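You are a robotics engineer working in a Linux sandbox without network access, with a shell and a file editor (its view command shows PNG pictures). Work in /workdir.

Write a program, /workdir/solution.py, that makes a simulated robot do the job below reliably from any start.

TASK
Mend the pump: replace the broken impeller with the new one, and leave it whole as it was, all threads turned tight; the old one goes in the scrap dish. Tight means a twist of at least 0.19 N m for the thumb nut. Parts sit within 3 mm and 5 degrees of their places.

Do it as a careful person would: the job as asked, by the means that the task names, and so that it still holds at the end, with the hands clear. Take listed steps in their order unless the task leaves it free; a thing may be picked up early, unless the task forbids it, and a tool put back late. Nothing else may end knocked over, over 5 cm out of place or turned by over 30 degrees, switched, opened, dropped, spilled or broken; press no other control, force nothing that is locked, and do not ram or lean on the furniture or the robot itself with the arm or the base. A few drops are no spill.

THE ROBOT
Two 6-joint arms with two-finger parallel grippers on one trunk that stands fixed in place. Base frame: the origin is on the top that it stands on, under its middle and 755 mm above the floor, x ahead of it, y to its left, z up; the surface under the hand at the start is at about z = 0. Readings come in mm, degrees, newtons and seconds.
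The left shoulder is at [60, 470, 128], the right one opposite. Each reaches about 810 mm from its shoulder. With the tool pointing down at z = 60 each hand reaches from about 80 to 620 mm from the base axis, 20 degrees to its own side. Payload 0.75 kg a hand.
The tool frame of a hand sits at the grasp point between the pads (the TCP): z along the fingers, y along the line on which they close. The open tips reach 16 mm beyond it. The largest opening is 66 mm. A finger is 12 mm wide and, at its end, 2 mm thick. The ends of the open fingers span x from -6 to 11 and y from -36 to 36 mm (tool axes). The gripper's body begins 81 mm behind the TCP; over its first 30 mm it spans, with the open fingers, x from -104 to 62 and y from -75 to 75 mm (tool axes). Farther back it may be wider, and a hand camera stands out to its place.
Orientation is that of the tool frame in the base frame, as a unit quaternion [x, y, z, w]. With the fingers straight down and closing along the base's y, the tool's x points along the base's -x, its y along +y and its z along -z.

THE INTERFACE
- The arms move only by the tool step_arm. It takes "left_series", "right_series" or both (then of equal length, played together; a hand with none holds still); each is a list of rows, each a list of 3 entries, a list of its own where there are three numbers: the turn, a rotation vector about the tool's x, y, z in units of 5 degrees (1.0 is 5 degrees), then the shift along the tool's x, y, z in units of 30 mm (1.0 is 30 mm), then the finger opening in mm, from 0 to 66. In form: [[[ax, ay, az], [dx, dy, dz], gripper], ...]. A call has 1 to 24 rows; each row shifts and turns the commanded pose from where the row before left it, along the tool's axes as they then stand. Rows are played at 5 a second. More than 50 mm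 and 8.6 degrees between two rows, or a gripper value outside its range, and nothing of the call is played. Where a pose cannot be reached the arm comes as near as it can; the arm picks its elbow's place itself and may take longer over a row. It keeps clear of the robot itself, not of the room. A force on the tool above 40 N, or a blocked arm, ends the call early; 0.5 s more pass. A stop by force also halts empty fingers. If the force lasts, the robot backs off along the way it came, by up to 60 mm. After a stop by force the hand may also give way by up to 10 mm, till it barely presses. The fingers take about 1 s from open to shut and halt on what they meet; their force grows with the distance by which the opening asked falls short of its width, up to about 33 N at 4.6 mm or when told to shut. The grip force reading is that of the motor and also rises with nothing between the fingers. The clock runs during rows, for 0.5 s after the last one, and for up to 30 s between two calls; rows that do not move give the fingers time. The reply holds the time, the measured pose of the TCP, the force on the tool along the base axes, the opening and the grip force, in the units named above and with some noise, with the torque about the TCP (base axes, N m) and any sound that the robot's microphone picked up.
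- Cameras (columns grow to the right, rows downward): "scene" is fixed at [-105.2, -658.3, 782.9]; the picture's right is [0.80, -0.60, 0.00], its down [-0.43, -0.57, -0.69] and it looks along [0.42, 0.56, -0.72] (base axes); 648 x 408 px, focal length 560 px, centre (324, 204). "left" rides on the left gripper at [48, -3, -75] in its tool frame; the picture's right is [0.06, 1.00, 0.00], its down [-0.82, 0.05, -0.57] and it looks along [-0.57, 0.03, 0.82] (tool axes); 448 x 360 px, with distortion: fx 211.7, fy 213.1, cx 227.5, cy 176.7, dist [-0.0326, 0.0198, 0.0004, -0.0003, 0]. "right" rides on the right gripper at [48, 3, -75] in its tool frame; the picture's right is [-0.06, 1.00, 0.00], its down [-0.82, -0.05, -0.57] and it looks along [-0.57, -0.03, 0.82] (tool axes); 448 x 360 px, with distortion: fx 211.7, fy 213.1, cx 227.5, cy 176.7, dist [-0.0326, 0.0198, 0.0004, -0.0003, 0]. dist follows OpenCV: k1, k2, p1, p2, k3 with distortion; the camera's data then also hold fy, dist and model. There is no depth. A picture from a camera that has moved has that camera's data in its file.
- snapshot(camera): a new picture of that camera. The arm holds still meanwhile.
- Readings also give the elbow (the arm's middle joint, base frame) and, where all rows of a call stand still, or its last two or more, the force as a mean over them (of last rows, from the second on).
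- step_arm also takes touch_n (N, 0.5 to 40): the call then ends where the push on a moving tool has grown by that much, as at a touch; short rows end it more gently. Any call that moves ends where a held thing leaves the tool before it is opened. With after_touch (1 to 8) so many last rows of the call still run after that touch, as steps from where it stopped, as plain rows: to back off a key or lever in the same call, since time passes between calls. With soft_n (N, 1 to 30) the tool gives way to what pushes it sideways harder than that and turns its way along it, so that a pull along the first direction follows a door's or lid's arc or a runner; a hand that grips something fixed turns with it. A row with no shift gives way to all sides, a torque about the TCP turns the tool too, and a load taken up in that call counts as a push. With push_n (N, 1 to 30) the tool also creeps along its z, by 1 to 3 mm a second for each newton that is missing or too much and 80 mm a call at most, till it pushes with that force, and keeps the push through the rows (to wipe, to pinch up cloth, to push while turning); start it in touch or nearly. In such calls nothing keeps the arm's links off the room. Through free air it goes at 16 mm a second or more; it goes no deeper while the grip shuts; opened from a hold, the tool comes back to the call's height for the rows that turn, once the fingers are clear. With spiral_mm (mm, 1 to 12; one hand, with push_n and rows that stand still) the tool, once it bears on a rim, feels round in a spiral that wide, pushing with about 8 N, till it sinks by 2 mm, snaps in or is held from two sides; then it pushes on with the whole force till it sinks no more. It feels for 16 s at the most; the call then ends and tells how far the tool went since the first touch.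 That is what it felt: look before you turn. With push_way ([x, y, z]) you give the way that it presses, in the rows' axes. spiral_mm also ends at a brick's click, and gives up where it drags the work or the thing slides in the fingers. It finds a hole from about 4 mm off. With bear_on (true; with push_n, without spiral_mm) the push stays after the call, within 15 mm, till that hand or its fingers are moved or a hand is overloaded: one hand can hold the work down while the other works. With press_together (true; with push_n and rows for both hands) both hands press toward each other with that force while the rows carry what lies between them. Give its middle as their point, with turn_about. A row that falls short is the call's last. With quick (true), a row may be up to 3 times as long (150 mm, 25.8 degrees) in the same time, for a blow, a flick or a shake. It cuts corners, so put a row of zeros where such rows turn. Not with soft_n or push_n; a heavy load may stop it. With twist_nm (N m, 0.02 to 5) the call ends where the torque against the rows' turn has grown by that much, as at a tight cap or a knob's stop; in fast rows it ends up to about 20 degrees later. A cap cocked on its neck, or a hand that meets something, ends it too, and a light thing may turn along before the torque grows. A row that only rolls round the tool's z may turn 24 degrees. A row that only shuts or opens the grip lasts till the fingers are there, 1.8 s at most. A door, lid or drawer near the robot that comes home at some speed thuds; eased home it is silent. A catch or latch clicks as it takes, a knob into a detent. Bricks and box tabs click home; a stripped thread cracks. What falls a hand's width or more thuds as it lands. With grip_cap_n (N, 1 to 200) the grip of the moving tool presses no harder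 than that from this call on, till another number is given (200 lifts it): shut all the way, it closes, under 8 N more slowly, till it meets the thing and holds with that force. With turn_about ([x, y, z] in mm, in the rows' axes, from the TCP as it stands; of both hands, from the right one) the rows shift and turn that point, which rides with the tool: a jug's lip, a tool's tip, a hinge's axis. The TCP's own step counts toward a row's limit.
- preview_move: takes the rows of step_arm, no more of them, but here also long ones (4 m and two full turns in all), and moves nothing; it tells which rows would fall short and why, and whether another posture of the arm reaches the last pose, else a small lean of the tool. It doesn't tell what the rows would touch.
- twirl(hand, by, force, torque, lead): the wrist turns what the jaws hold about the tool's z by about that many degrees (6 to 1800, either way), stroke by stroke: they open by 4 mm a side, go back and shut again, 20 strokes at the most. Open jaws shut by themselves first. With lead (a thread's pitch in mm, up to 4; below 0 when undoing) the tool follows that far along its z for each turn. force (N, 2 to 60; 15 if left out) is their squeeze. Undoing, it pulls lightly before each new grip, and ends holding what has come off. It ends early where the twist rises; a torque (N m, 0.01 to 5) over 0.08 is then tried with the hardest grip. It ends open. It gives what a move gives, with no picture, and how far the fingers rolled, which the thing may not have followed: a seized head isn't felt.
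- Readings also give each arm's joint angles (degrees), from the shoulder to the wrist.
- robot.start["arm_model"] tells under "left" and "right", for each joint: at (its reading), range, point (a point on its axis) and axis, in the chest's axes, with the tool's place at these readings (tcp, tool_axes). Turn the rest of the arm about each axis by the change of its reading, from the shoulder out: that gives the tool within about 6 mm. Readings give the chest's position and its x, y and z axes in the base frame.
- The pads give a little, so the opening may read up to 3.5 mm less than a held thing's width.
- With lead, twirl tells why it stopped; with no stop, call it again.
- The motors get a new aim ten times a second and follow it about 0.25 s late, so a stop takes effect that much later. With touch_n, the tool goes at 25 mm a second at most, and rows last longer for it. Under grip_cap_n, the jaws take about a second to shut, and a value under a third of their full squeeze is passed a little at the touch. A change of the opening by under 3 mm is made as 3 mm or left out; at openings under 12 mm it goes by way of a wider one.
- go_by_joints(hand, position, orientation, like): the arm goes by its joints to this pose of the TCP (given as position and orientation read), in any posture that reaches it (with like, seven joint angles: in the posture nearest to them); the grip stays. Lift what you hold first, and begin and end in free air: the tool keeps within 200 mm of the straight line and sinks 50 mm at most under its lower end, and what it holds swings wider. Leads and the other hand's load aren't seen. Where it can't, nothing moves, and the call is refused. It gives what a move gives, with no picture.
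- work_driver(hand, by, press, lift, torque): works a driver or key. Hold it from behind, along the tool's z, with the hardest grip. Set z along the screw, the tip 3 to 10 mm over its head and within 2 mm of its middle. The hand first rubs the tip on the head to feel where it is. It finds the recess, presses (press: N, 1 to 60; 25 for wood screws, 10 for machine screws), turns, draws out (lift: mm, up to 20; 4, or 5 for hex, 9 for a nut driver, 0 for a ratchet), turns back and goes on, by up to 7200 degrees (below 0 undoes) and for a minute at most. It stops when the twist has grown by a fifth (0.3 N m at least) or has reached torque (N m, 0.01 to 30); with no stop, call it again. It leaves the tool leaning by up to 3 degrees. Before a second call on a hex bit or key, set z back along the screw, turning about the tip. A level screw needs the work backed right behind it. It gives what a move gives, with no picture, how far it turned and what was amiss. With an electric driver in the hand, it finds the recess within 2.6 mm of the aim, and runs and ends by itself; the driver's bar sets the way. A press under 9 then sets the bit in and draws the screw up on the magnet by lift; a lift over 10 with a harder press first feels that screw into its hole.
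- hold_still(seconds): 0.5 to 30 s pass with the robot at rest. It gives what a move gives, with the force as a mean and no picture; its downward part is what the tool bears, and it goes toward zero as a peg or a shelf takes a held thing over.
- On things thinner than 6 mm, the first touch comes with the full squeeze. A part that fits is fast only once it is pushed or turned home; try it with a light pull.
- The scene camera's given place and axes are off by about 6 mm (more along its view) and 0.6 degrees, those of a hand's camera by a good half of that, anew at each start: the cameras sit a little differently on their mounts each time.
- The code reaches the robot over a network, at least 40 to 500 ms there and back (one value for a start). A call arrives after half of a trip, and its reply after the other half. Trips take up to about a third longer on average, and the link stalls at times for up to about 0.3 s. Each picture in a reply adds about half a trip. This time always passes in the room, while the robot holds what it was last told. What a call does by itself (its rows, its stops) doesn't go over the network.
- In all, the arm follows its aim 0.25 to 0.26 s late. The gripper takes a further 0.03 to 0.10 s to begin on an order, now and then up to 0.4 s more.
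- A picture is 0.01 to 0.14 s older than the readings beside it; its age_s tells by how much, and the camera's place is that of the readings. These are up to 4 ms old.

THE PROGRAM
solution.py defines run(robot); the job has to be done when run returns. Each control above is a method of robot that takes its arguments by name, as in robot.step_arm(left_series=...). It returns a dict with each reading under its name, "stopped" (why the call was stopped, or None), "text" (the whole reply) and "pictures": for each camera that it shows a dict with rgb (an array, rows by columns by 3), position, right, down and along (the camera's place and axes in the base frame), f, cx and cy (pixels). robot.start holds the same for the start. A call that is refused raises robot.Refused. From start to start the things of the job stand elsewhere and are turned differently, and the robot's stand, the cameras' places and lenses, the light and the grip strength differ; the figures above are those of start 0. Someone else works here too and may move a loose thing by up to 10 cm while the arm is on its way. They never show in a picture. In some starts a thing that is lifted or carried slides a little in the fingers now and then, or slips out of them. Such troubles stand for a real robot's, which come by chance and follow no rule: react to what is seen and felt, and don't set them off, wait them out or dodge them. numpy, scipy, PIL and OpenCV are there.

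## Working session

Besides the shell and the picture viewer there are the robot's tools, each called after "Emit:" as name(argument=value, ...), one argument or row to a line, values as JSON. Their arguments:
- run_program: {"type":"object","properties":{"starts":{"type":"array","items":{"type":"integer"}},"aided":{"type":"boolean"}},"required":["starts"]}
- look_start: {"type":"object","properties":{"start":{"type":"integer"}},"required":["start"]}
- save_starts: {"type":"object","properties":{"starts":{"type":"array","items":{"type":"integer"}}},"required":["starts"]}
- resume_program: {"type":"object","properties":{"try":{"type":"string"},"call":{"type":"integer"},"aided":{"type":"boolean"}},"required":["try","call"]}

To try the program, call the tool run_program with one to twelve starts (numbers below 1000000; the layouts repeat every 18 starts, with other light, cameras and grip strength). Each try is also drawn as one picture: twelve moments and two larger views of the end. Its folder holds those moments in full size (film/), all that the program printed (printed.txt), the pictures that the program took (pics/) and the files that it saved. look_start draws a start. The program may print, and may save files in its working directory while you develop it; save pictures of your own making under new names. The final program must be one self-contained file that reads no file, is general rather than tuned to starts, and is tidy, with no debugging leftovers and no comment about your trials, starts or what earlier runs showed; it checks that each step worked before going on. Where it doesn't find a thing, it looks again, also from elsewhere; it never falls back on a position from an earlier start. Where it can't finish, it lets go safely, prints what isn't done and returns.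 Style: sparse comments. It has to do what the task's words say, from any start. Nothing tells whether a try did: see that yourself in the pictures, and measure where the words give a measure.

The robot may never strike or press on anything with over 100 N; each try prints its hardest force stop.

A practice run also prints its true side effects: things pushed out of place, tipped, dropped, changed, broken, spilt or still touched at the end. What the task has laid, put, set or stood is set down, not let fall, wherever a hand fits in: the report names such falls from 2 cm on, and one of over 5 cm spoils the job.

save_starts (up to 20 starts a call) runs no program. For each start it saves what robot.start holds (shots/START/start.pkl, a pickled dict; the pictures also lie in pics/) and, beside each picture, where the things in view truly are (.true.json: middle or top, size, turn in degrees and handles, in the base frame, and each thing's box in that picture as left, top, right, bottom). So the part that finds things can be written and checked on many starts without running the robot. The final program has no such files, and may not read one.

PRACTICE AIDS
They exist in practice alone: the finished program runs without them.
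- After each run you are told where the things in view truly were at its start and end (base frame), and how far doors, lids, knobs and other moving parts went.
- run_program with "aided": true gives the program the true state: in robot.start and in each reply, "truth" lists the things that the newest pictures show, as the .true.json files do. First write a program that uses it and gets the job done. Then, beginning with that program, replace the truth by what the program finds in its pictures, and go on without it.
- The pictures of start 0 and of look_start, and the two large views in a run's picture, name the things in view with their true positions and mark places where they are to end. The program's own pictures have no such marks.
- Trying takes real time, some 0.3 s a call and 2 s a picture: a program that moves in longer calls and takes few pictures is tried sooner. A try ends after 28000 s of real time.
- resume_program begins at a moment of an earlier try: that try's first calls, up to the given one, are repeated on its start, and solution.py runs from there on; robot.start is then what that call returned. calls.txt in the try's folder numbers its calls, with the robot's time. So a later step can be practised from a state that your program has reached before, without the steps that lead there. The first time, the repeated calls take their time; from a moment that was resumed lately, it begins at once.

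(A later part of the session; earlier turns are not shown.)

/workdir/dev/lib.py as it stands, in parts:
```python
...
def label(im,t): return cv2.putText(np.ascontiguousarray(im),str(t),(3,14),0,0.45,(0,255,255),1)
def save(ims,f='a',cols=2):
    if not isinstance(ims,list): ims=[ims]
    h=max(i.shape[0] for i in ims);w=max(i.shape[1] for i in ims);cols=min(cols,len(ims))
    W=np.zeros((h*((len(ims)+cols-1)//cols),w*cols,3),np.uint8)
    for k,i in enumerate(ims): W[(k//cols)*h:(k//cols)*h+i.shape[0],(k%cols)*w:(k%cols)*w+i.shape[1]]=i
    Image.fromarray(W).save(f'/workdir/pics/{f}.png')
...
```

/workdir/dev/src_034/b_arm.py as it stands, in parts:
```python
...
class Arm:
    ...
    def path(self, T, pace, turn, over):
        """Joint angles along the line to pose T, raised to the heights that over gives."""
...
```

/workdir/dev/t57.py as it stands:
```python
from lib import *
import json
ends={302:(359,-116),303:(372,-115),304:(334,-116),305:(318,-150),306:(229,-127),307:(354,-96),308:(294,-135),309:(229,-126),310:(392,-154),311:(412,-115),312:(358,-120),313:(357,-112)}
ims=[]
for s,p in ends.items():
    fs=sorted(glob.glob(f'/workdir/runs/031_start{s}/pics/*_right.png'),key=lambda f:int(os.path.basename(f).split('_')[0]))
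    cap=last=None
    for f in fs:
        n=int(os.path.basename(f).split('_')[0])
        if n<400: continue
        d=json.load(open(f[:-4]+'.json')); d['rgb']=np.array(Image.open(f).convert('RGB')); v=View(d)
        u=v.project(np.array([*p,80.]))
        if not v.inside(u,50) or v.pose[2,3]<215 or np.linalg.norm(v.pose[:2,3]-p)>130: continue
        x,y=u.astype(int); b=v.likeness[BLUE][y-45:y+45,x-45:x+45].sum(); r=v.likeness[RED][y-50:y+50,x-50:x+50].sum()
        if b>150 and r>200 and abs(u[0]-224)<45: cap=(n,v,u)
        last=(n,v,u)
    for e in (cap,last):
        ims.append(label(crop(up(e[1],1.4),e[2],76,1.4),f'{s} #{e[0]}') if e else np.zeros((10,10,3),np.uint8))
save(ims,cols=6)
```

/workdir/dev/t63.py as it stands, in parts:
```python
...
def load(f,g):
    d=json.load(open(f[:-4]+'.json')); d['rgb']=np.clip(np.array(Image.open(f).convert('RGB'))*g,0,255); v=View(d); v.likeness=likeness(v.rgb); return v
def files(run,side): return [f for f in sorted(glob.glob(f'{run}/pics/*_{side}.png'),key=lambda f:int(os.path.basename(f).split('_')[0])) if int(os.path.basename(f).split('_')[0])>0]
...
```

Emit:
run_program(
  starts=[411,412,413,414,415,416,417,418,419,420,421,422],
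)

```text
start 411: the program ran to its end; ended at 1421 s after 853 calls; force stops 0; side effects: none; picture: runs/035_start411/film.png
truly, at the start (base frame, mm): drain pump motor middle [380.0, -104.0, 52.0], turned -111.0 degrees; new impeller middle [275.0, 110.0, 16.0], turned -90.0 degrees; pump housing middle [378.0, -103.0, 90.0], turned -111.0 degrees; thumb nut middle [376.0, -52.0, 104.0], turned -111.0 degrees; thumb nut middle [342.0, -140.0, 104.0], turned -111.0 degrees; pump scrap top [252.0, -309.0, 4.0], turned -56.0 degrees; pump spares tray middle [325.0, 150.0, 8.0], turned -90.0 degrees; scrap dish middle [252.0, -309.0, 15.0], turned -56.0 degrees; drain pump leaflet middle [595.0, -100.0, 133.0], turned -90.0 degrees; large fountain tier middle [60.0, -140.0, 16.0], turned -81.0 degrees; juice jug middle [635.0, 260.0, 65.0], turned 0.0 degrees
truly, at the end (base frame, mm): drain pump motor middle [381.0, -110.0, 52.0], turned -110.0 degrees; new impeller middle [381.0, -111.0, 66.0], turned 161.0 degrees; pump housing middle [379.0, -109.0, 90.0], turned -111.0 degrees; thumb nut middle [430.0, -128.0, 104.0], turned -3.0 degrees; thumb nut middle [377.0, -58.0, 104.0], turned -86.0 degrees; thumb nut middle [344.0, -147.0, 104.0], turned 1.0 degrees; broken impeller middle [252.0, -309.0, 14.0], turned -96.0 degrees; pump scrap top [252.0, -309.0, 4.0], turned -56.0 degrees; scrap dish middle [252.0, -309.0, 15.0], turned -56.0 degrees; sparkling water jug middle [635.0, -460.0, 65.0], turned 0.0 degrees; juice jug middle [635.0, 260.0, 65.0], turned 0.0 degrees; pump spares tray middle [325.0, 150.0, 8.0], turned -90.0 degrees
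A thumb nut is tight at 0.32 N m.
A thumb nut is tight at 0.29 N m.
A thumb nut is tight at 0.34 N m.
The pump is mended.

start 412: the program ran to its end; ended at 1500 s after 867 calls; force stops 0; side effects: none; picture: runs/035_start412/film.png
truly, at the start (base frame, mm): drain pump motor middle [328.0, -117.0, 52.0], turned -61.0 degrees; new impeller middle [246.0, 131.0, 16.0], turned 95.0 degrees; pump housing middle [326.0, -118.0, 90.0], turned -61.0 degrees; thumb nut middle [373.0, -92.0, 104.0], turned -61.0 degrees; thumb nut middle [286.0, -86.0, 104.0], turned -61.0 degrees; thumb nut middle [331.0, -169.0, 104.0], turned -61.0 degrees; pump scrap top [209.0, -344.0, 4.0], turned -51.0 degrees; scrap dish middle [209.0, -344.0, 15.0], turned -51.0 degrees; sparkling water jug middle [585.0, -460.0, 65.0], turned 0.0 degrees; juice jug middle [585.0, 260.0, 65.0], turned 0.0 degrees; drain pump leaflet middle [545.0, -100.0, 133.0], turned -90.0 degrees; pump spares tray middle [272.0, 137.0, 8.0], turned -89.0 degrees
truly, at the end (base frame, mm): drain pump motor middle [342.0, -114.0, 52.0], turned -55.0 degrees; new impeller middle [342.0, -114.0, 66.0], turned 36.0 degrees; pump housing middle [341.0, -115.0, 90.0], turned -55.0 degrees; thumb nut middle [385.0, -85.0, 104.0], turned 51.0 degrees; thumb nut middle [297.0, -88.0, 104.0], turned 58.0 degrees; thumb nut middle [351.0, -166.0, 104.0], turned 43.0 degrees; broken impeller middle [211.0, -345.0, 14.0], turned -97.0 degrees; pump scrap top [209.0, -344.0, 4.0], turned -51.0 degrees; scrap dish middle [209.0, -344.0, 15.0], turned -51.0 degrees; sparkling water jug middle [585.0, -460.0, 65.0], turned 0.0 degrees; juice jug middle [585.0, 260.0, 65.0], turned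 0.0 degrees; pump spares tray middle [272.0, 137.0, 8.0], turned -89.0 degrees
A thumb nut is tight at 0.30 N m.
A thumb nut is tight at 0.30 N m.
A thumb nut is tight at 0.33 N m.
The pump is mended.

start 413: the program ran to its end; ended at 1629 s after 864 calls; force stops 0; side effects: none; picture: runs/035_start413/film.png
truly, at the start (base frame, mm): drain pump motor middle [338.0, -140.0, 52.0], turned -119.0 degrees; new impeller middle [309.0, 132.0, 16.0], turned 74.0 degrees; pump housing middle [336.0, -139.0, 90.0], turned -119.0 degrees; thumb nut middle [383.0, -165.0, 104.0], turned -119.0 degrees; thumb nut middle [341.0, -88.0, 104.0], turned -119.0 degrees; thumb nut middle [296.0, -170.0, 104.0], turned -119.0 degrees; pump scrap top [277.0, -325.0, 4.0], turned -88.0 degrees; scrap dish middle [277.0, -325.0, 15.0], turned -88.0 degrees; juice jug middle [635.0, 260.0, 65.0], turned 0.0 degrees; pump spares tray middle [325.0, 150.0, 8.0], turned -90.0 degrees
truly, at the end (base frame, mm): drain pump motor middle [332.0, -144.0, 52.0], turned -119.0 degrees; new impeller middle [331.0, -144.0, 66.0], turned -119.0 degrees; pump housing middle [331.0, -143.0, 90.0], turned -119.0 degrees; thumb nut middle [377.0, -169.0, 104.0], turned -3.0 degrees; thumb nut middle [335.0, -92.0, 104.0], turned 12.0 degrees; thumb nut middle [290.0, -175.0, 104.0], turned 6.0 degrees; broken impeller middle [278.0, -324.0, 14.0], turned -102.0 degrees; pump scrap top [277.0, -325.0, 4.0], turned -88.0 degrees; scrap dish middle [277.0, -325.0, 15.0], turned -88.0 degrees; sparkling water jug middle [635.0, -460.0, 65.0], turned 0.0 degrees; juice jug middle [635.0, 260.0, 65.0], turned 0.0 degrees; pump spares tray middle [325.0, 150.0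, 8.0], turned -90.0 degrees
A thumb nut is tight at 0.40 N m.
A thumb nut is tight at 0.28 N m.
A thumb nut is tight at 0.35 N m.
The pump is mended.

start 414: the program ran to its end; ended at 1394 s after 816 calls; force stops 0; side effects: none; picture: runs/035_start414/film.png
truly, at the start (base frame, mm): drain pump motor middle [229.0, -112.0, 52.0], turned -79.0 degrees; new impeller middle [304.0, 140.0, 16.0], turned 155.0 degrees; pump housing middle [227.0, -112.0, 90.0], turned -79.0 degrees; thumb nut middle [280.0, -102.0, 104.0], turned -79.0 degrees; thumb nut middle [199.0, -69.0, 104.0], turned -79.0 degrees; thumb nut middle [216.0, -162.0, 104.0], turned -79.0 degrees; pump scrap top [252.0, -356.0, 4.0], turned -69.0 degrees; scrap dish middle [252.0, -356.0, 15.0], turned -69.0 degrees; large fountain tier middle [60.0, -140.0, 16.0], turned -81.0 degrees
truly, at the end (base frame, mm): drain pump motor middle [226.0, -108.0, 52.0], turned -83.0 degrees; new impeller middle [226.0, -108.0, 66.0], turned 9.0 degrees; pump housing middle [224.0, -108.0, 90.0], turned -84.0 degrees; thumb nut middle [278.0, -102.0, 104.0], turned 52.0 degrees; thumb nut middle [210.0, -157.0, 104.0], turned 67.0 degrees; broken impeller middle [255.0, -355.0, 14.0], turned -106.0 degrees; pump scrap top [252.0, -356.0, 4.0], turned -69.0 degrees; scrap dish middle [252.0, -356.0, 15.0], turned -69.0 degrees; sparkling water jug middle [635.0, -460.0, 65.0], turned 0.0 degrees; juice jug middle [635.0, 260.0, 65.0], turned 0.0 degrees; pump spares tray middle [325.0, 150.0, 8.0], turned -90.0 degrees
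A thumb nut is tight at 0.29 N m.
A thumb nut is tight at 0.32 N m.
A thumb nut is tight at 0.35 N m.
The pump is mended.

start 415: the program ran to its end; ended at 1497 s after 862 calls; force stops 0; side effects: none; picture: runs/035_start415/film.png
truly, at the start (base frame, mm): drain pump motor middle [355.0, -94.0, 52.0], turned -84.0 degrees; new impeller middle [292.0, 149.0, 16.0], turned -147.0 degrees; pump housing middle [353.0, -94.0, 90.0], turned -84.0 degrees; thumb nut middle [407.0, -89.0, 104.0], turned -84.0 degrees; thumb nut middle [329.0, -49.0, 104.0], turned -84.0 degrees; thumb nut middle [338.0, -143.0, 104.0], turned -84.0 degrees; pump scrap top [243.0, -304.0, 4.0], turned -100.0 degrees; scrap dish middle [243.0, -304.0, 15.0], turned -100.0 degrees; large fountain tier middle [60.0, -140.0, 16.0], turned -81.0 degrees; drain pump leaflet middle [595.0, -100.0, 133.0], turned -90.0 degrees; pump spares tray middle [325.0, 150.0, 8.0], turned -90.0 degrees
truly, at the end (base frame, mm): drain pump motor middle [353.0, -96.0, 52.0], turned -86.0 degrees; new impeller middle [353.0, -95.0, 66.0], turned 96.0 degrees; pump housing middle [352.0, -96.0, 90.0], turned -86.0 degrees; thumb nut middle [335.0, -144.0, 104.0], turned 47.0 degrees; broken impeller middle [243.0, -303.0, 14.0], turned -91.0 degrees; pump scrap top [243.0, -304.0, 4.0], turned -100.0 degrees; scrap dish middle [243.0, -304.0, 15.0], turned -100.0 degrees; sparkling water jug middle [635.0, -460.0, 65.0], turned 0.0 degrees; juice jug middle [635.0, 260.0, 65.0], turned 0.0 degrees; pump spares tray middle [325.0, 150.0, 8.0], turned -90.0 degrees
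A thumb nut is tight at 0.37 N m.
A thumb nut is tight at 0.28 N m.
A thumb nut is tight at 0.28 N m.
The pump is mended.

start 416: the program ran to its end; ended at 1566 s after 834 calls; force stops 0; side effects: none; picture: runs/035_start416/film.png
truly, at the start (base frame, mm): drain pump motor middle [299.0, -128.0, 52.0], turned -105.0 degrees; new impeller middle [275.0, 110.0, 16.0], turned -90.0 degrees; pump housing middle [297.0, -128.0, 90.0], turned -105.0 degrees; thumb nut middle [349.0, -142.0, 104.0], turned -105.0 degrees; thumb nut middle [290.0, -77.0, 104.0], turned -105.0 degrees; thumb nut middle [265.0, -168.0, 104.0], turned -105.0 degrees; pump scrap top [242.0, -351.0, 4.0], turned -87.0 degrees; scrap dish middle [242.0, -351.0, 15.0], turned -87.0 degrees; juice jug middle [635.0, 260.0, 65.0], turned 0.0 degrees; sparkling water jug middle [635.0, -460.0, 65.0], turned 0.0 degrees; pump spares tray middle [325.0, 150.0, 8.0], turned -90.0 degrees; drain pump leaflet middle [595.0, -100.0, 133.0], turned -90.0 degrees
truly, at the end (base frame, mm): drain pump motor middle [299.0, -133.0, 52.0], turned -105.0 degrees; new impeller middle [299.0, -133.0, 66.0], turned 165.0 degrees; pump housing middle [297.0, -132.0, 90.0], turned -105.0 degrees; thumb nut middle [349.0, -146.0, 104.0], turned 1.0 degrees; thumb nut middle [289.0, -82.0, 104.0], turned 16.0 degrees; thumb nut middle [265.0, -173.0, 104.0], turned 11.0 degrees; broken impeller middle [244.0, -351.0, 14.0], turned -104.0 degrees; pump scrap top [242.0, -351.0, 4.0], turned -87.0 degrees; scrap dish middle [242.0, -351.0, 15.0], turned -87.0 degrees; sparkling water jug middle [635.0, -460.0, 65.0], turned 0.0 degrees; juice jug middle [635.0, 260.0, 65.0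], turned 0.0 degrees; pump spares tray middle [325.0, 150.0, 8.0], turned -90.0 degrees
A thumb nut is tight at 0.33 N m.
A thumb nut is tight at 0.31 N m.
A thumb nut is tight at 0.29 N m.
The pump is mended.

start 417: the program ran to its end; ended at 1561 s after 953 calls; force stops 0; side effects: none; picture: runs/035_start417/film.png
truly, at the start (base frame, mm): drain pump motor middle [226.0, -130.0, 52.0], turned -94.0 degrees; new impeller middle [294.0, 134.0, 16.0], turned -9.0 degrees; pump housing middle [225.0, -130.0, 90.0], turned -94.0 degrees; thumb nut middle [278.0, -134.0, 104.0], turned -94.0 degrees; thumb nut middle [208.0, -82.0, 104.0], turned -94.0 degrees; thumb nut middle [201.0, -176.0, 104.0], turned -94.0 degrees; pump scrap top [268.0, -354.0, 4.0], turned -111.0 degrees; scrap dish middle [268.0, -354.0, 15.0], turned -111.0 degrees; sparkling water jug middle [635.0, -460.0, 65.0], turned 0.0 degrees; pump spares tray middle [325.0, 150.0, 8.0], turned -90.0 degrees
truly, at the end (base frame, mm): drain pump motor middle [225.0, -139.0, 52.0], turned -94.0 degrees; new impeller middle [225.0, -139.0, 66.0], turned 176.0 degrees; pump housing middle [223.0, -139.0, 90.0], turned -94.0 degrees; thumb nut middle [277.0, -143.0, 104.0], turned 12.0 degrees; thumb nut middle [207.0, -91.0, 104.0], turned -159.0 degrees; thumb nut middle [200.0, -185.0, 104.0], turned 22.0 degrees; broken impeller middle [269.0, -353.0, 14.0], turned -107.0 degrees; pump scrap top [268.0, -354.0, 4.0], turned -111.0 degrees; scrap dish middle [268.0, -354.0, 15.0], turned -111.0 degrees; sparkling water jug middle [635.0, -460.0, 65.0], turned 0.0 degrees; juice jug middle [635.0, 260.0, 65.0], turned 0.0 degrees; pump spares tray middle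 [325.0, 150.0, 8.0], turned -90.0 degrees
A thumb nut is tight at 0.32 N m.
Trouble: the thumb nut slipped out
A thumb nut is tight at 0.31 N m.
A thumb nut is tight at 0.31 N m.
The pump is mended.

start 418: the program ran to its end; ended at 1544 s after 846 calls; force stops 0; side effects: none; picture: runs/035_start418/film.png
truly, at the start (base frame, mm): drain pump motor middle [399.0, -138.0, 52.0], turned -91.0 degrees; new impeller middle [275.0, 110.0, 16.0], turned -90.0 degrees; pump housing middle [397.0, -138.0, 90.0], turned -91.0 degrees; thumb nut middle [451.0, -139.0, 104.0], turned -91.0 degrees; thumb nut middle [378.0, -90.0, 104.0], turned -91.0 degrees; thumb nut middle [376.0, -184.0, 104.0], turned -91.0 degrees; pump scrap top [251.0, -303.0, 4.0], turned -81.0 degrees; scrap dish middle [251.0, -303.0, 15.0], turned -81.0 degrees; drain pump leaflet middle [595.0, -100.0, 133.0], turned -90.0 degrees; large fountain tier middle [60.0, -140.0, 16.0], turned -81.0 degrees
truly, at the end (base frame, mm): drain pump motor middle [404.0, -136.0, 52.0], turned -91.0 degrees; new impeller middle [403.0, -136.0, 66.0], turned 179.0 degrees; pump housing middle [402.0, -136.0, 90.0], turned -91.0 degrees; shaft cap middle [404.0, -136.0, 83.0], turned -70.0 degrees; thumb nut middle [456.0, -137.0, 104.0], turned 38.0 degrees; thumb nut middle [382.0, -89.0, 104.0], turned 47.0 degrees; thumb nut middle [381.0, -183.0, 104.0], turned 45.0 degrees; broken impeller middle [256.0, -300.0, 14.0], turned -94.0 degrees; pump scrap top [252.0, -303.0, 4.0], turned -81.0 degrees; scrap dish middle [252.0, -303.0, 15.0], turned -81.0 degrees; sparkling water jug middle [635.0, -460.0, 65.0], turned 0.0 degrees; juice jug middle [635.0, 260.0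, 65.0], turned 0.0 degrees; pump spares tray middle [325.0, 150.0, 8.0], turned -90.0 degrees
A thumb nut is tight at 0.29 N m.
A thumb nut is tight at 0.29 N m.
A thumb nut is tight at 0.32 N m.
The pump is mended.

start 419: the program ran to its end; ended at 1388 s after 878 calls; force stops 0; side effects: none; picture: runs/035_start419/film.png
truly, at the start (base frame, mm): drain pump motor middle [406.0, -106.0, 52.0], turned -53.0 degrees; new impeller middle [355.0, 105.0, 16.0], turned -112.0 degrees; pump housing middle [405.0, -107.0, 90.0], turned -53.0 degrees; thumb nut middle [448.0, -75.0, 104.0], turned -53.0 degrees; thumb nut middle [360.0, -81.0, 104.0], turned -53.0 degrees; thumb nut middle [417.0, -157.0, 104.0], turned -53.0 degrees; pump scrap top [320.0, -304.0, 4.0], turned -102.0 degrees; scrap dish middle [320.0, -304.0, 15.0], turned -102.0 degrees; pump spares tray middle [375.0, 150.0, 8.0], turned -90.0 degrees; large fountain tier middle [110.0, -140.0, 16.0], turned -81.0 degrees; drain pump leaflet middle [645.0, -100.0, 133.0], turned -90.0 degrees
truly, at the end (base frame, mm): drain pump motor middle [404.0, -107.0, 52.0], turned -54.0 degrees; new impeller middle [404.0, -108.0, 66.0], turned 125.0 degrees; pump housing middle [403.0, -109.0, 90.0], turned -54.0 degrees; thumb nut middle [446.0, -77.0, 104.0], turned 91.0 degrees; thumb nut middle [359.0, -82.0, 104.0], turned 49.0 degrees; thumb nut middle [414.0, -158.0, 104.0], turned 86.0 degrees; broken impeller middle [336.0, -278.0, 14.0], turned -102.0 degrees; pump scrap top [320.0, -304.0, 4.0], turned -102.0 degrees; scrap dish middle [320.0, -304.0, 15.0], turned -102.0 degrees; sparkling water jug middle [685.0, -460.0, 65.0], turned 0.0 degrees;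 pump spares tray middle [375.0, 150.0, 8.0], turned -90.0 degrees; juice jug middle [685.0, 260.0, 65.0], turned 0.0 degrees
A thumb nut is tight at 0.30 N m.
A thumb nut is tight at 0.33 N m.
A thumb nut is tight at 0.31 N m.
The pump is mended.

start 420: the program ran to its end; ended at 1753 s after 855 calls; force stops 0; side effects: none; picture: runs/035_start420/film.png
truly, at the start (base frame, mm): drain pump motor middle [360.0, -120.0, 52.0], turned -53.0 degrees; new impeller middle [275.0, 110.0, 16.0], turned -90.0 degrees; pump housing middle [358.0, -121.0, 90.0], turned -53.0 degrees; shaft cap middle [360.0, -120.0, 83.0], turned -53.0 degrees; thumb nut middle [401.0, -88.0, 104.0], turned -53.0 degrees; thumb nut middle [313.0, -95.0, 104.0], turned -53.0 degrees; thumb nut middle [371.0, -170.0, 104.0], turned -53.0 degrees; broken impeller middle [360.0, -120.0, 66.0], turned -53.0 degrees; pump scrap top [264.0, -334.0, 4.0], turned -96.0 degrees; pump spares tray middle [325.0, 150.0, 8.0], turned -90.0 degrees; scrap dish middle [264.0, -334.0, 15.0], turned -96.0 degrees; drain pump leaflet middle [595.0, -100.0, 133.0], turned -90.0 degrees; large fountain tier middle [60.0, -140.0, 16.0], turned -81.0 degrees; sparkling water jug middle [635.0, -460.0, 65.0], turned 0.0 degrees; juice jug middle [635.0, 260.0, 65.0], turned 0.0 degrees
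truly, at the end (base frame, mm): drain pump motor middle [356.0, -132.0, 52.0], turned -54.0 degrees; new impeller middle [356.0, -132.0, 66.0], turned -141.0 degrees; pump housing middle [354.0, -133.0, 90.0], turned -53.0 degrees; thumb nut middle [398.0, -102.0, 104.0], turned 48.0 degrees; thumb nut middle [310.0, -107.0, 104.0], turned 55.0 degrees; thumb nut middle [366.0, -183.0, 104.0], turned 87.0 degrees; broken impeller middle [265.0, -335.0, 14.0], turned -103.0 degrees; pump scrap top [264.0, -334.0, 4.0], turned -96.0 degrees; scrap dish middle [264.0, -334.0, 15.0], turned -96.0 degrees; sparkling water jug middle [635.0, -460.0, 65.0], turned 0.0 degrees; juice jug middle [635.0, 260.0, 65.0], turned 0.0 degrees; pump spares tray middle [325.0, 150.0, 8.0], turned -90.0 degrees
A thumb nut is tight at 0.34 N m.
A thumb nut is tight at 0.32 N m.
A thumb nut is tight at 0.34 N m.
The pump is mended.

start 421: the program ran to its end; ended at 1479 s after 835 calls; force stops 0; side effects: none; picture: runs/035_start421/film.png
truly, at the start (base frame, mm): drain pump motor middle [360.0, -110.0, 52.0], turned -94.0 degrees; new impeller middle [291.0, 144.0, 16.0], turned -151.0 degrees; pump housing middle [358.0, -110.0, 90.0], turned -94.0 degrees; thumb nut middle [412.0, -114.0, 104.0], turned -94.0 degrees; thumb nut middle [342.0, -61.0, 104.0], turned -94.0 degrees; thumb nut middle [335.0, -155.0, 104.0], turned -94.0 degrees; pump scrap top [249.0, -330.0, 4.0], turned -99.0 degrees; scrap dish middle [249.0, -330.0, 15.0], turned -99.0 degrees; juice jug middle [635.0, 260.0, 65.0], turned 0.0 degrees; pump spares tray middle [325.0, 150.0, 8.0], turned -90.0 degrees; drain pump leaflet middle [595.0, -100.0, 133.0], turned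 -90.0 degrees; large fountain tier middle [60.0, -140.0, 16.0], turned -81.0 degrees
truly, at the end (base frame, mm): drain pump motor middle [353.0, -127.0, 52.0], turned -92.0 degrees; new impeller middle [353.0, -127.0, 66.0], turned 91.0 degrees; pump housing middle [350.0, -127.0, 90.0], turned -92.0 degrees; thumb nut middle [405.0, -129.0, 104.0], turned 11.0 degrees; thumb nut middle [332.0, -79.0, 104.0], turned 10.0 degrees; thumb nut middle [329.0, -173.0, 104.0], turned -129.0 degrees; broken impeller middle [248.0, -330.0, 14.0], turned -101.0 degrees; pump scrap top [249.0, -330.0, 4.0], turned -99.0 degrees; scrap dish middle [249.0, -330.0, 15.0], turned -99.0 degrees; sparkling water jug middle [635.0, -460.0, 65.0], turned 0.0 degrees; juice jug middle [635.0, 260.0, 65.0], turned 0.0 degrees; pump spares tray middle [325.0, 150.0, 8.0], turned -90.0 degrees
A thumb nut is tight at 0.29 N m.
A thumb nut is tight at 0.28 N m.
A thumb nut is tight at 0.32 N m.
The pump is mended.

start 422: the program ran to its end; ended at 1857 s after 971 calls; force stops 0; side effects: none; picture: runs/035_start422/film.png
truly, at the start (base frame, mm): drain pump motor middle [311.0, -109.0, 52.0], turned -131.0 degrees; new impeller middle [250.0, 99.0, 16.0], turned -12.0 degrees; pump housing middle [310.0, -108.0, 90.0], turned -131.0 degrees; thumb nut middle [350.0, -144.0, 104.0], turned -131.0 degrees; thumb nut middle [326.0, -59.0, 104.0], turned -131.0 degrees; thumb nut middle [263.0, -130.0, 104.0], turned -131.0 degrees; pump scrap top [218.0, -338.0, 4.0], turned -99.0 degrees; pump spares tray middle [275.0, 150.0, 8.0], turned -90.0 degrees; drain pump leaflet middle [545.0, -100.0, 133.0], turned -90.0 degrees; scrap dish middle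 [218.0, -338.0, 15.0], turned -99.0 degrees; large fountain tier middle [10.0, -140.0, 16.0], turned -81.0 degrees; sparkling water jug middle [585.0, -460.0, 65.0], turned 0.0 degrees; juice jug middle [585.0, 260.0, 65.0], turned 0.0 degrees
truly, at the end (base frame, mm): drain pump motor middle [303.0, -114.0, 52.0], turned -131.0 degrees; new impeller middle [303.0, -114.0, 66.0], turned 50.0 degrees; pump housing middle [301.0, -113.0, 90.0], turned -131.0 degrees; thumb nut middle [342.0, -148.0, 104.0], turned -2.0 degrees; thumb nut middle [317.0, -64.0, 104.0], turned -22.0 degrees; thumb nut middle [256.0, -136.0, 104.0], turned 104.0 degrees; broken impeller middle [219.0, -338.0, 14.0], turned 175.0 degrees; pump scrap top [218.0, -338.0, 4.0], turned -99.0 degrees; sparkling water jug middle [585.0, -460.0, 65.0], turned 0.0 degrees; scrap dish middle [218.0, -338.0, 15.0], turned -99.0 degrees; juice jug middle [585.0, 260.0, 65.0], turned 0.0 degrees; pump spares tray middle [275.0, 150.0, 8.0], turned -90.0 degrees
Trouble: the thumb nut slipped out
A thumb nut is tight at 0.31 N m.
A thumb nut is tight at 0.33 N m.
A thumb nut is tight at 0.29 N m.
The pump is mended.
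```

```bash
cd /workdir/dev && sed -e "s/^ends=.*/ends={411:(381,-110),412:(342,-114),413:(332,-144),414:(226,-108),415:(353,-96),416:(299,-133),417:(225,-139),418:(404,-136),419:(404,-107),420:(356,-132),421:(353,-127),422:(303,-114)}/" -e "s/031_start/035_start/" t57.py > t70.py && python3 t70.py; ls /workdir/runs/035_start414; cat /workdir/runs/035_start414/printed.txt | head -30
```

```text
calls.txt
film
film.png
pics
printed.txt
solution.py
A thumb nut is tight at 0.29 N m.
A thumb nut is tight at 0.32 N m.
A thumb nut is tight at 0.35 N m.
The pump is mended.Traceback (most recent call last):
  File "/workdir/dev/t70.py", line 14, in <module>
    x,y=u.astype(int); b=v.likeness[BLUE][y-45:y+45,x-45:x+45].sum(); r=v.likeness[RED][y-50:y+50,x-50:x+50].sum()
                         ~~~~~~~~~~^^^^^^
TypeError: 'NoneType' object is not subscriptable
```

View /workdir/runs/035_start415/film.png

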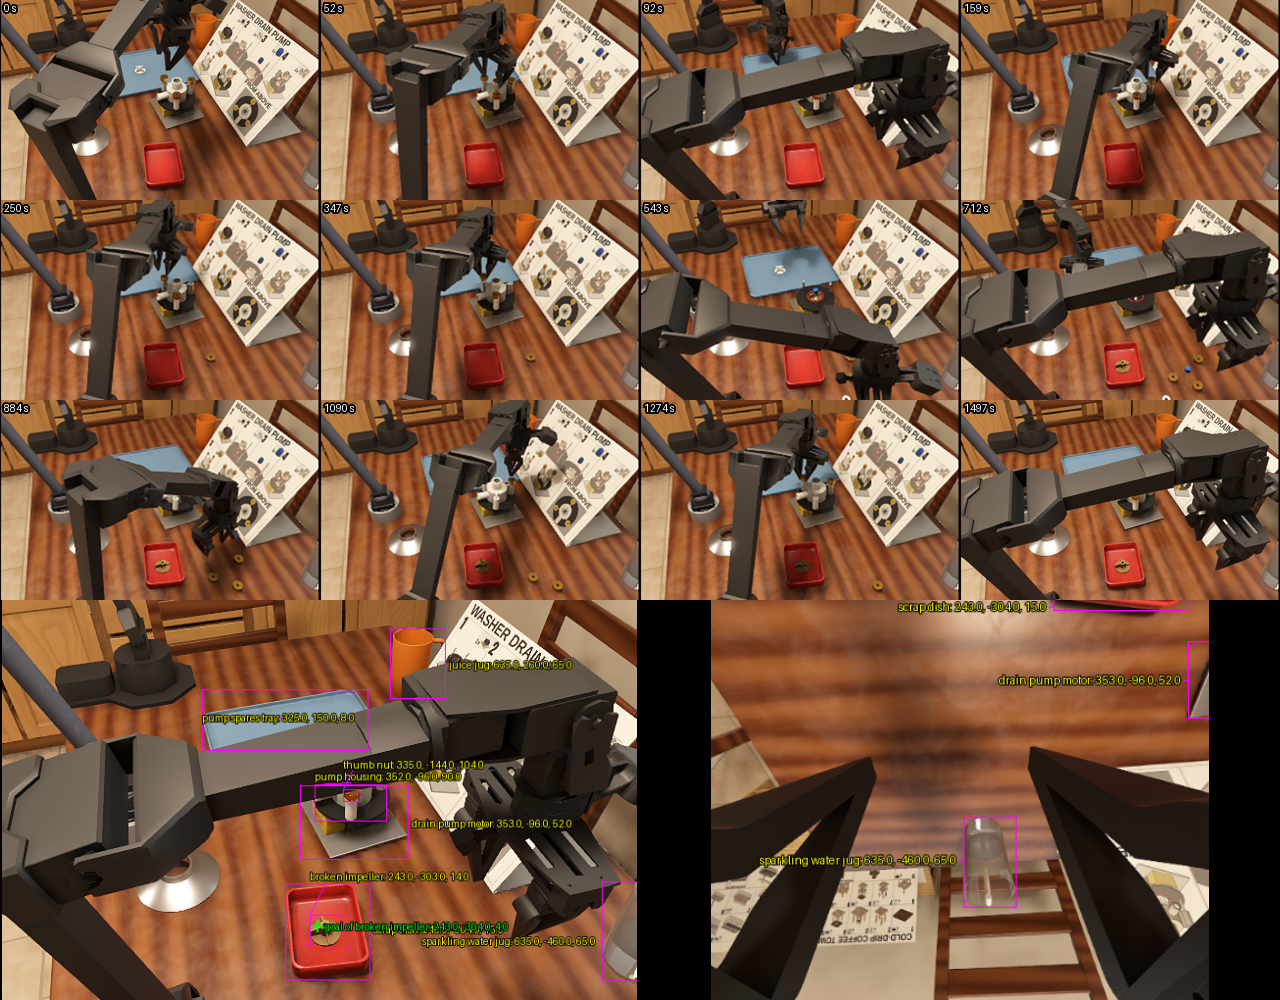

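```bash
cd /workdir/dev && cat lib.py | head -60; grep -n "likeness" ../solution.py | head -30; grep -n "class View" -A60 ../solution.py | head -120
```

```text
import glob,pickle,sys,os
for f in sorted(glob.glob('/workdir/dev/src/[a-y]_*.py')): exec(compile(open(f).read(),f,'exec'))
from PIL import Image
np.set_printoptions(precision=2, suppress=True, linewidth=200)
class Fake:
    def __init__(s,start): s.start=start
def rec(run): return pickle.load(open(glob.glob(f'/workdir/runs/{run}*/rec.pkl')[0],'rb'))
def viewat(h,L,i):
    j=i
    while h.side+'_position' not in L[j][2]: j-=1
    h.read(L[j][2]); h.robot.snapshot=lambda camera: L[i][2]
    return h.look()
def up(v,scale=3,gamma=1.0): return cv2.resize((255*(v.rgb/255)**gamma).astype(np.uint8),None,fx=scale,fy=scale,interpolation=cv2.INTER_CUBIC)
def dots(im,u,scale=3,col=(0,255,0)):
    for x,y in (np.asarray(u).reshape(-1,2)+0.5)*scale-0.5:
        if abs(x)<1e4 and abs(y)<1e4: cv2.circle(im,(int(round(x)),int(round(y))),1,col,-1)
    return im
def showfit(f,v,scale=3,im=None):
    im=up(v,scale) if im is None else im; k=0
    for view,P,n,found,w in f.marks:
        g=f.good[k:k+len(P)]>.3; k+=len(P)
        if view is v:
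            u=v.project(apply(f.pose,P)); dots(im,u[g],scale); dots(im,u[~g],scale,(255,0,255))
    return im
def showmodel(v,solids,scale=3,im=None,col=(0,255,0)):
    im=up(v,scale) if im is None else im
    S=placed(solids,inv(v.pose))
    for s in S:
        s2=Solid(s.size,s.low,s.high,s.colour,'tbs',s.at); P,_=s2.outline(3/212,"tbs")
        P=P[cast(S,P/P[:,2:])[0]>P[:,2]-.5]; dots(im,v.pixels(P),scale,col)
    return im
def crop(im,u,r,scale=3):
    x,y=(np.array(u)*scale).astype(int); r=int(r*scale); p=np.pad(im,((r,r),(r,r),(0,0)))
    x=np.clip(x,0,im.shape[1]);y=np.clip(y,0,im.shape[0])
    return p[y:y+2*r,x:x+2*r].copy()
def label(im,t): return cv2.putText(np.ascontiguousarray(im),str(t),(3,14),0,0.45,(0,255,255),1)
def save(ims,f='a',cols=2):
    if not isinstance(ims,list): ims=[ims]
    h=max(i.shape[0] for i in ims);w=max(i.shape[1] for i in ims);cols=min(cols,len(ims))
    W=np.zeros((h*((len(ims)+cols-1)//cols),w*cols,3),np.uint8)
    for k,i in enumerate(ims): W[(k//cols)*h:(k//cols)*h+i.shape[0],(k%cols)*w:(k%cols)*w+i.shape[1]]=i
    Image.fromarray(W).save(f'/workdir/pics/{f}.png')
def ck(path):
    n,ds,more=pickle.load(open('/workdir/runs/'+path+'.ck','rb')); hs=[]
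    for d in ds:
        h=Hand.__new__(Hand); h.__dict__.update(d); h.robot=Fake(None); hs.append(h)
    return hs,more
def snaps(L): return [i for i,x in enumerate(L) if x[0]=='snapshot']
def circle(vs,Ps,r,z,cin,cout,c=(0,0),reach=3,sel=None,fixz=False):
    """fit radius and height of a circle edge; sel(view,normal3d,eye)->mask"""
    for it in range(4):
        F=[]
        for v,P in zip(vs,Ps):
            a=np.linspace(0,2*np.pi,90,endpoint=False); n3=np.c_[np.cos(a),np.sin(a),0*a]; X=n3*r+[*c,z]
            u=v.project(apply(P,X)); nn=unit(v.project(apply(P,X+.1*n3))-u); t=unit(np.roll(u,1,0)-np.roll(u,-1,0)); n=t[:,::-1]*[1,-1]; n*=np.sign((n*nn).sum(1))[:,None]
            eye=apply(inv(P),v.pose[:3,3]); facing=((eye-X)*n3).sum(1)>0
            f,w=v.find_edges(u,n,np.full(90,cin),np.full(90,cout),reach if it<2 else 2)
            w=w*v.shows(u)*({None:1,'near':facing,'far':~facing}[sel]); F.append((v,P,n3,n,f,w))
        res=lambda x: np.concatenate([((v.project(apply(P,n3*x[0]+[*c,x[1]]))-f)*n).sum(1)*w for v,P,n3,n,f,w in F]+[[(x[1]-z)*(100 if fixz else 0)]])
        s=least_squares(res,[r,z],loss='cauchy',f_scale=.4); r,z=s.x
402:def likeness(rgb):
426:        self.pose, self.likeness = self.stated, None
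441:        """The likeness to a colour at a map's cells on a level; NaN where they aren't seen."""
445:        return np.where(seen, self.sample(pixels, self.likeness[colour])[..., 0], np.nan)
911:        view.pose, view.likeness = self.actual(view.q) @ self.mount, likeness(view.rgb * self.gain)
419:class View:
420-    """A picture with its camera."""
421-
422-    def __init__(self, picture):
423-        self.rgb = np.asarray(picture["rgb"], np.float32)
424-        axes = np.column_stack([picture["right"], picture["down"], picture["along"]])
425-        self.stated = frame(picture["position"], rot(rotvec(axes)))
426-        self.pose, self.likeness = self.stated, None
427-        self.focal = np.array([picture["f"], picture.get("fy", picture["f"])])
428-        self.centre = np.array([picture["cx"], picture["cy"]]) - 0.5
429-        self.lens = picture.get("dist", np.zeros(5))
430-        self.size = np.array(self.rgb.shape[1::-1])
431-        self.hidden = np.zeros(self.rgb.shape[:2], bool)
432-
433-    @cached_property
434-    def grain(self):
435-        """Each pixel's edge as a complex number: twice its direction, and its clearness from 0 to 1."""
436-        image = np.log(self.rgb + 20)
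437-        slope = ndimage.gaussian_filter(image, (0.8, 0.8, 0), (0, 1, 0)) + 1j * ndimage.gaussian_filter(image, (0.8, 0.8, 0), (1, 0, 0))
438-        return (slope ** 2).sum(2) / ((np.abs(slope) ** 2).sum(2) + 0.01)
439-
440-    def plan(self, colour, cells, z=0.0):
441-        """The likeness to a colour at a map's cells on a level; NaN where they aren't seen."""
442-        points = apply(inv(self.pose), cells + UP * z)
443-        pixels = self.pixels(points)
444-        seen = self.shows(pixels) & (points[..., 2] > 0.55 * np.linalg.norm(points, axis=-1))
445-        return np.where(seen, self.sample(pixels, self.likeness[colour])[..., 0], np.nan)
446-
447-    def backdrop(self, part, pose):
448-        """The colour, other than its own, that prevails around a part."""
449-        ring = np.array([pose[:3, 3] + polar(part.radius + 5, angle) for angle in range(0, 360, 15)])
450-        return max({TABLE, TRAY, RED, BLACK, WHITE} - {part.colour}, key=lambda colour: np.nansum(self.plan(colour, ring)))
451-
452-    def distort(self, xy):
453-        k1, k2, p1, p2, k3 = self.lens
454-        x, y = xy[..., 0], xy[..., 1]
455-        r = np.minimum(x * x + y * y, 3.0)
456-        gain = 1 + r * (k1 + r * (k2 + r * k3))
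457-        return np.stack([x * gain + 2 * p1 * x * y + p2 * (r + 2 * x * x),
458-                         y * gain + 2 * p2 * x * y + p1 * (r + 2 * y * y)], -1)
459-
460-    def pixels(self, points):
461-        """Projects points given in the camera's frame."""
462-        return self.distort(points[..., :2] / np.maximum(points[..., 2:], 1.0)) * self.focal + self.centre
463-
464-    def project(self, points):
465-        return self.pixels(apply(inv(self.pose), points))
466-
467-    def rays(self, pixels):
468-        seen = (np.asarray(pixels, float) - self.centre) / self.focal
469-        xy = seen
470-        for _ in range(5):
471-            xy = xy + seen - self.distort(xy)
472-        return np.concatenate([xy, np.ones_like(xy[..., :1])], -1)
473-
474-    def on_level(self, pixels, z):
475-        d = self.rays(pixels) @ self.pose[:3, :3].T
476-        return self.pose[:3, 3] + d * (z - self.pose[2, 3]) / np.minimum(d[..., 2:], -0.02)
477-
478-    def sample(self, pixels, image=None):
479-        image = np.atleast_3d(self.rgb if image is None else image)
```

```bash
cd /workdir/dev && sed -i "s/; v=View(d)$/; v=View(d); v.likeness=likeness(v.rgb)/" t70.py && python3 t70.py
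```

```text
(no output)
```

View /workdir/pics/a.png

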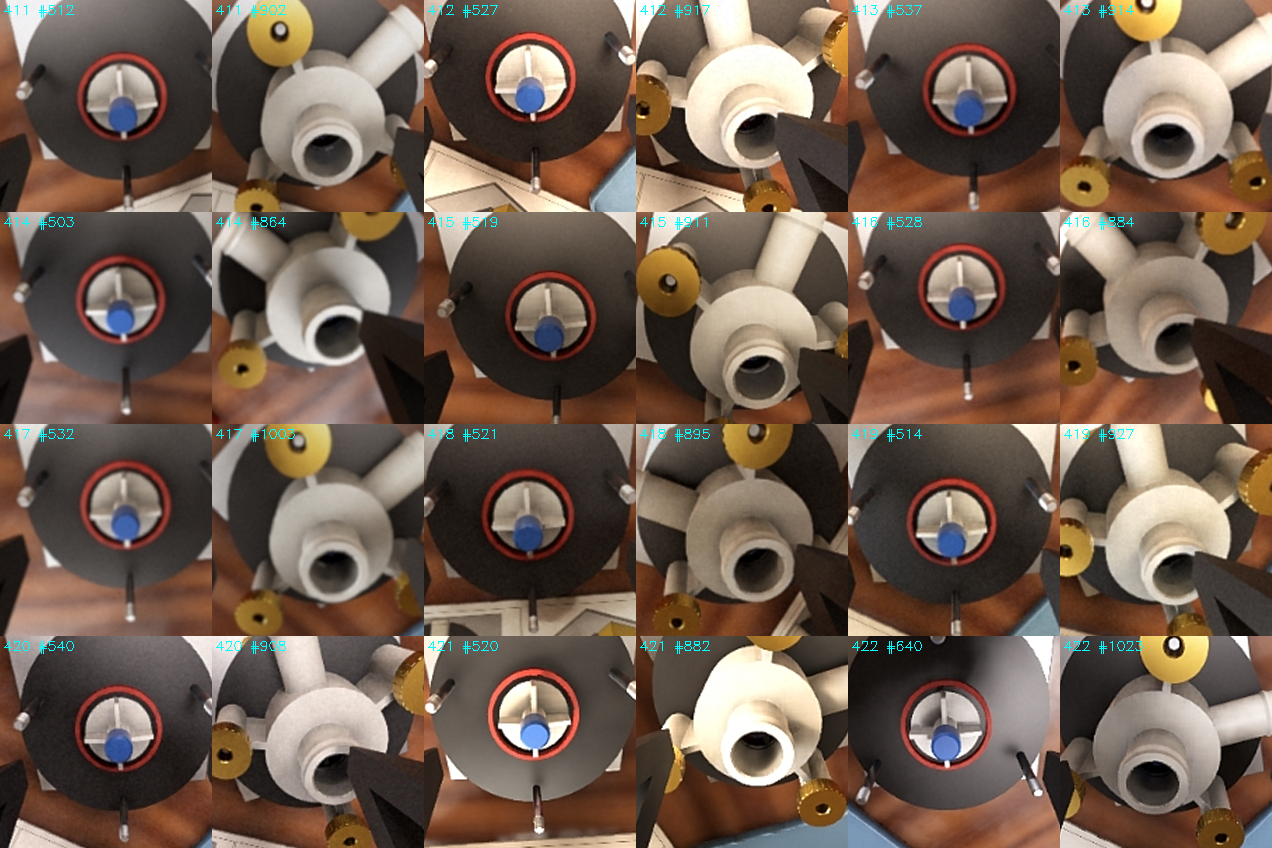

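```bash
cd /workdir/dev && cat > t71.py <<'E'
from lib import *
ims=[]
for s in (414,415):
    fs=sorted(glob.glob(f'/workdir/runs/035_start{s}/pics/*_right.png'),key=lambda f:int(os.path.basename(f).split('_')[0]))
    print(s,[os.path.basename(f) for f in fs[-8:]])
    for f in fs[-3:]:
        ims.append(label(np.array(Image.open(f).convert('RGB')),f'{s} {os.path.basename(f)}'))
save(ims,cols=3)
E
python3 t71.py; ls /workdir/runs/035_start419/film
```

```text
414 ['858_right.png', '860_right.png', '862_right.png', '864_right.png', '866_right.png', '870_right.png', '872_right.png', '874_right.png']
415 ['905_right.png', '907_right.png', '909_right.png', '911_right.png', '913_right.png', '917_right.png', '919_right.png', '921_right.png']
00_0s.png
01_48s.png
02_86s.png
03_148s.png
04_211s.png
05_334s.png
06_458s.png
07_666s.png
08_780s.png
09_967s.png
10_1134s.png
11_1388s.png
```

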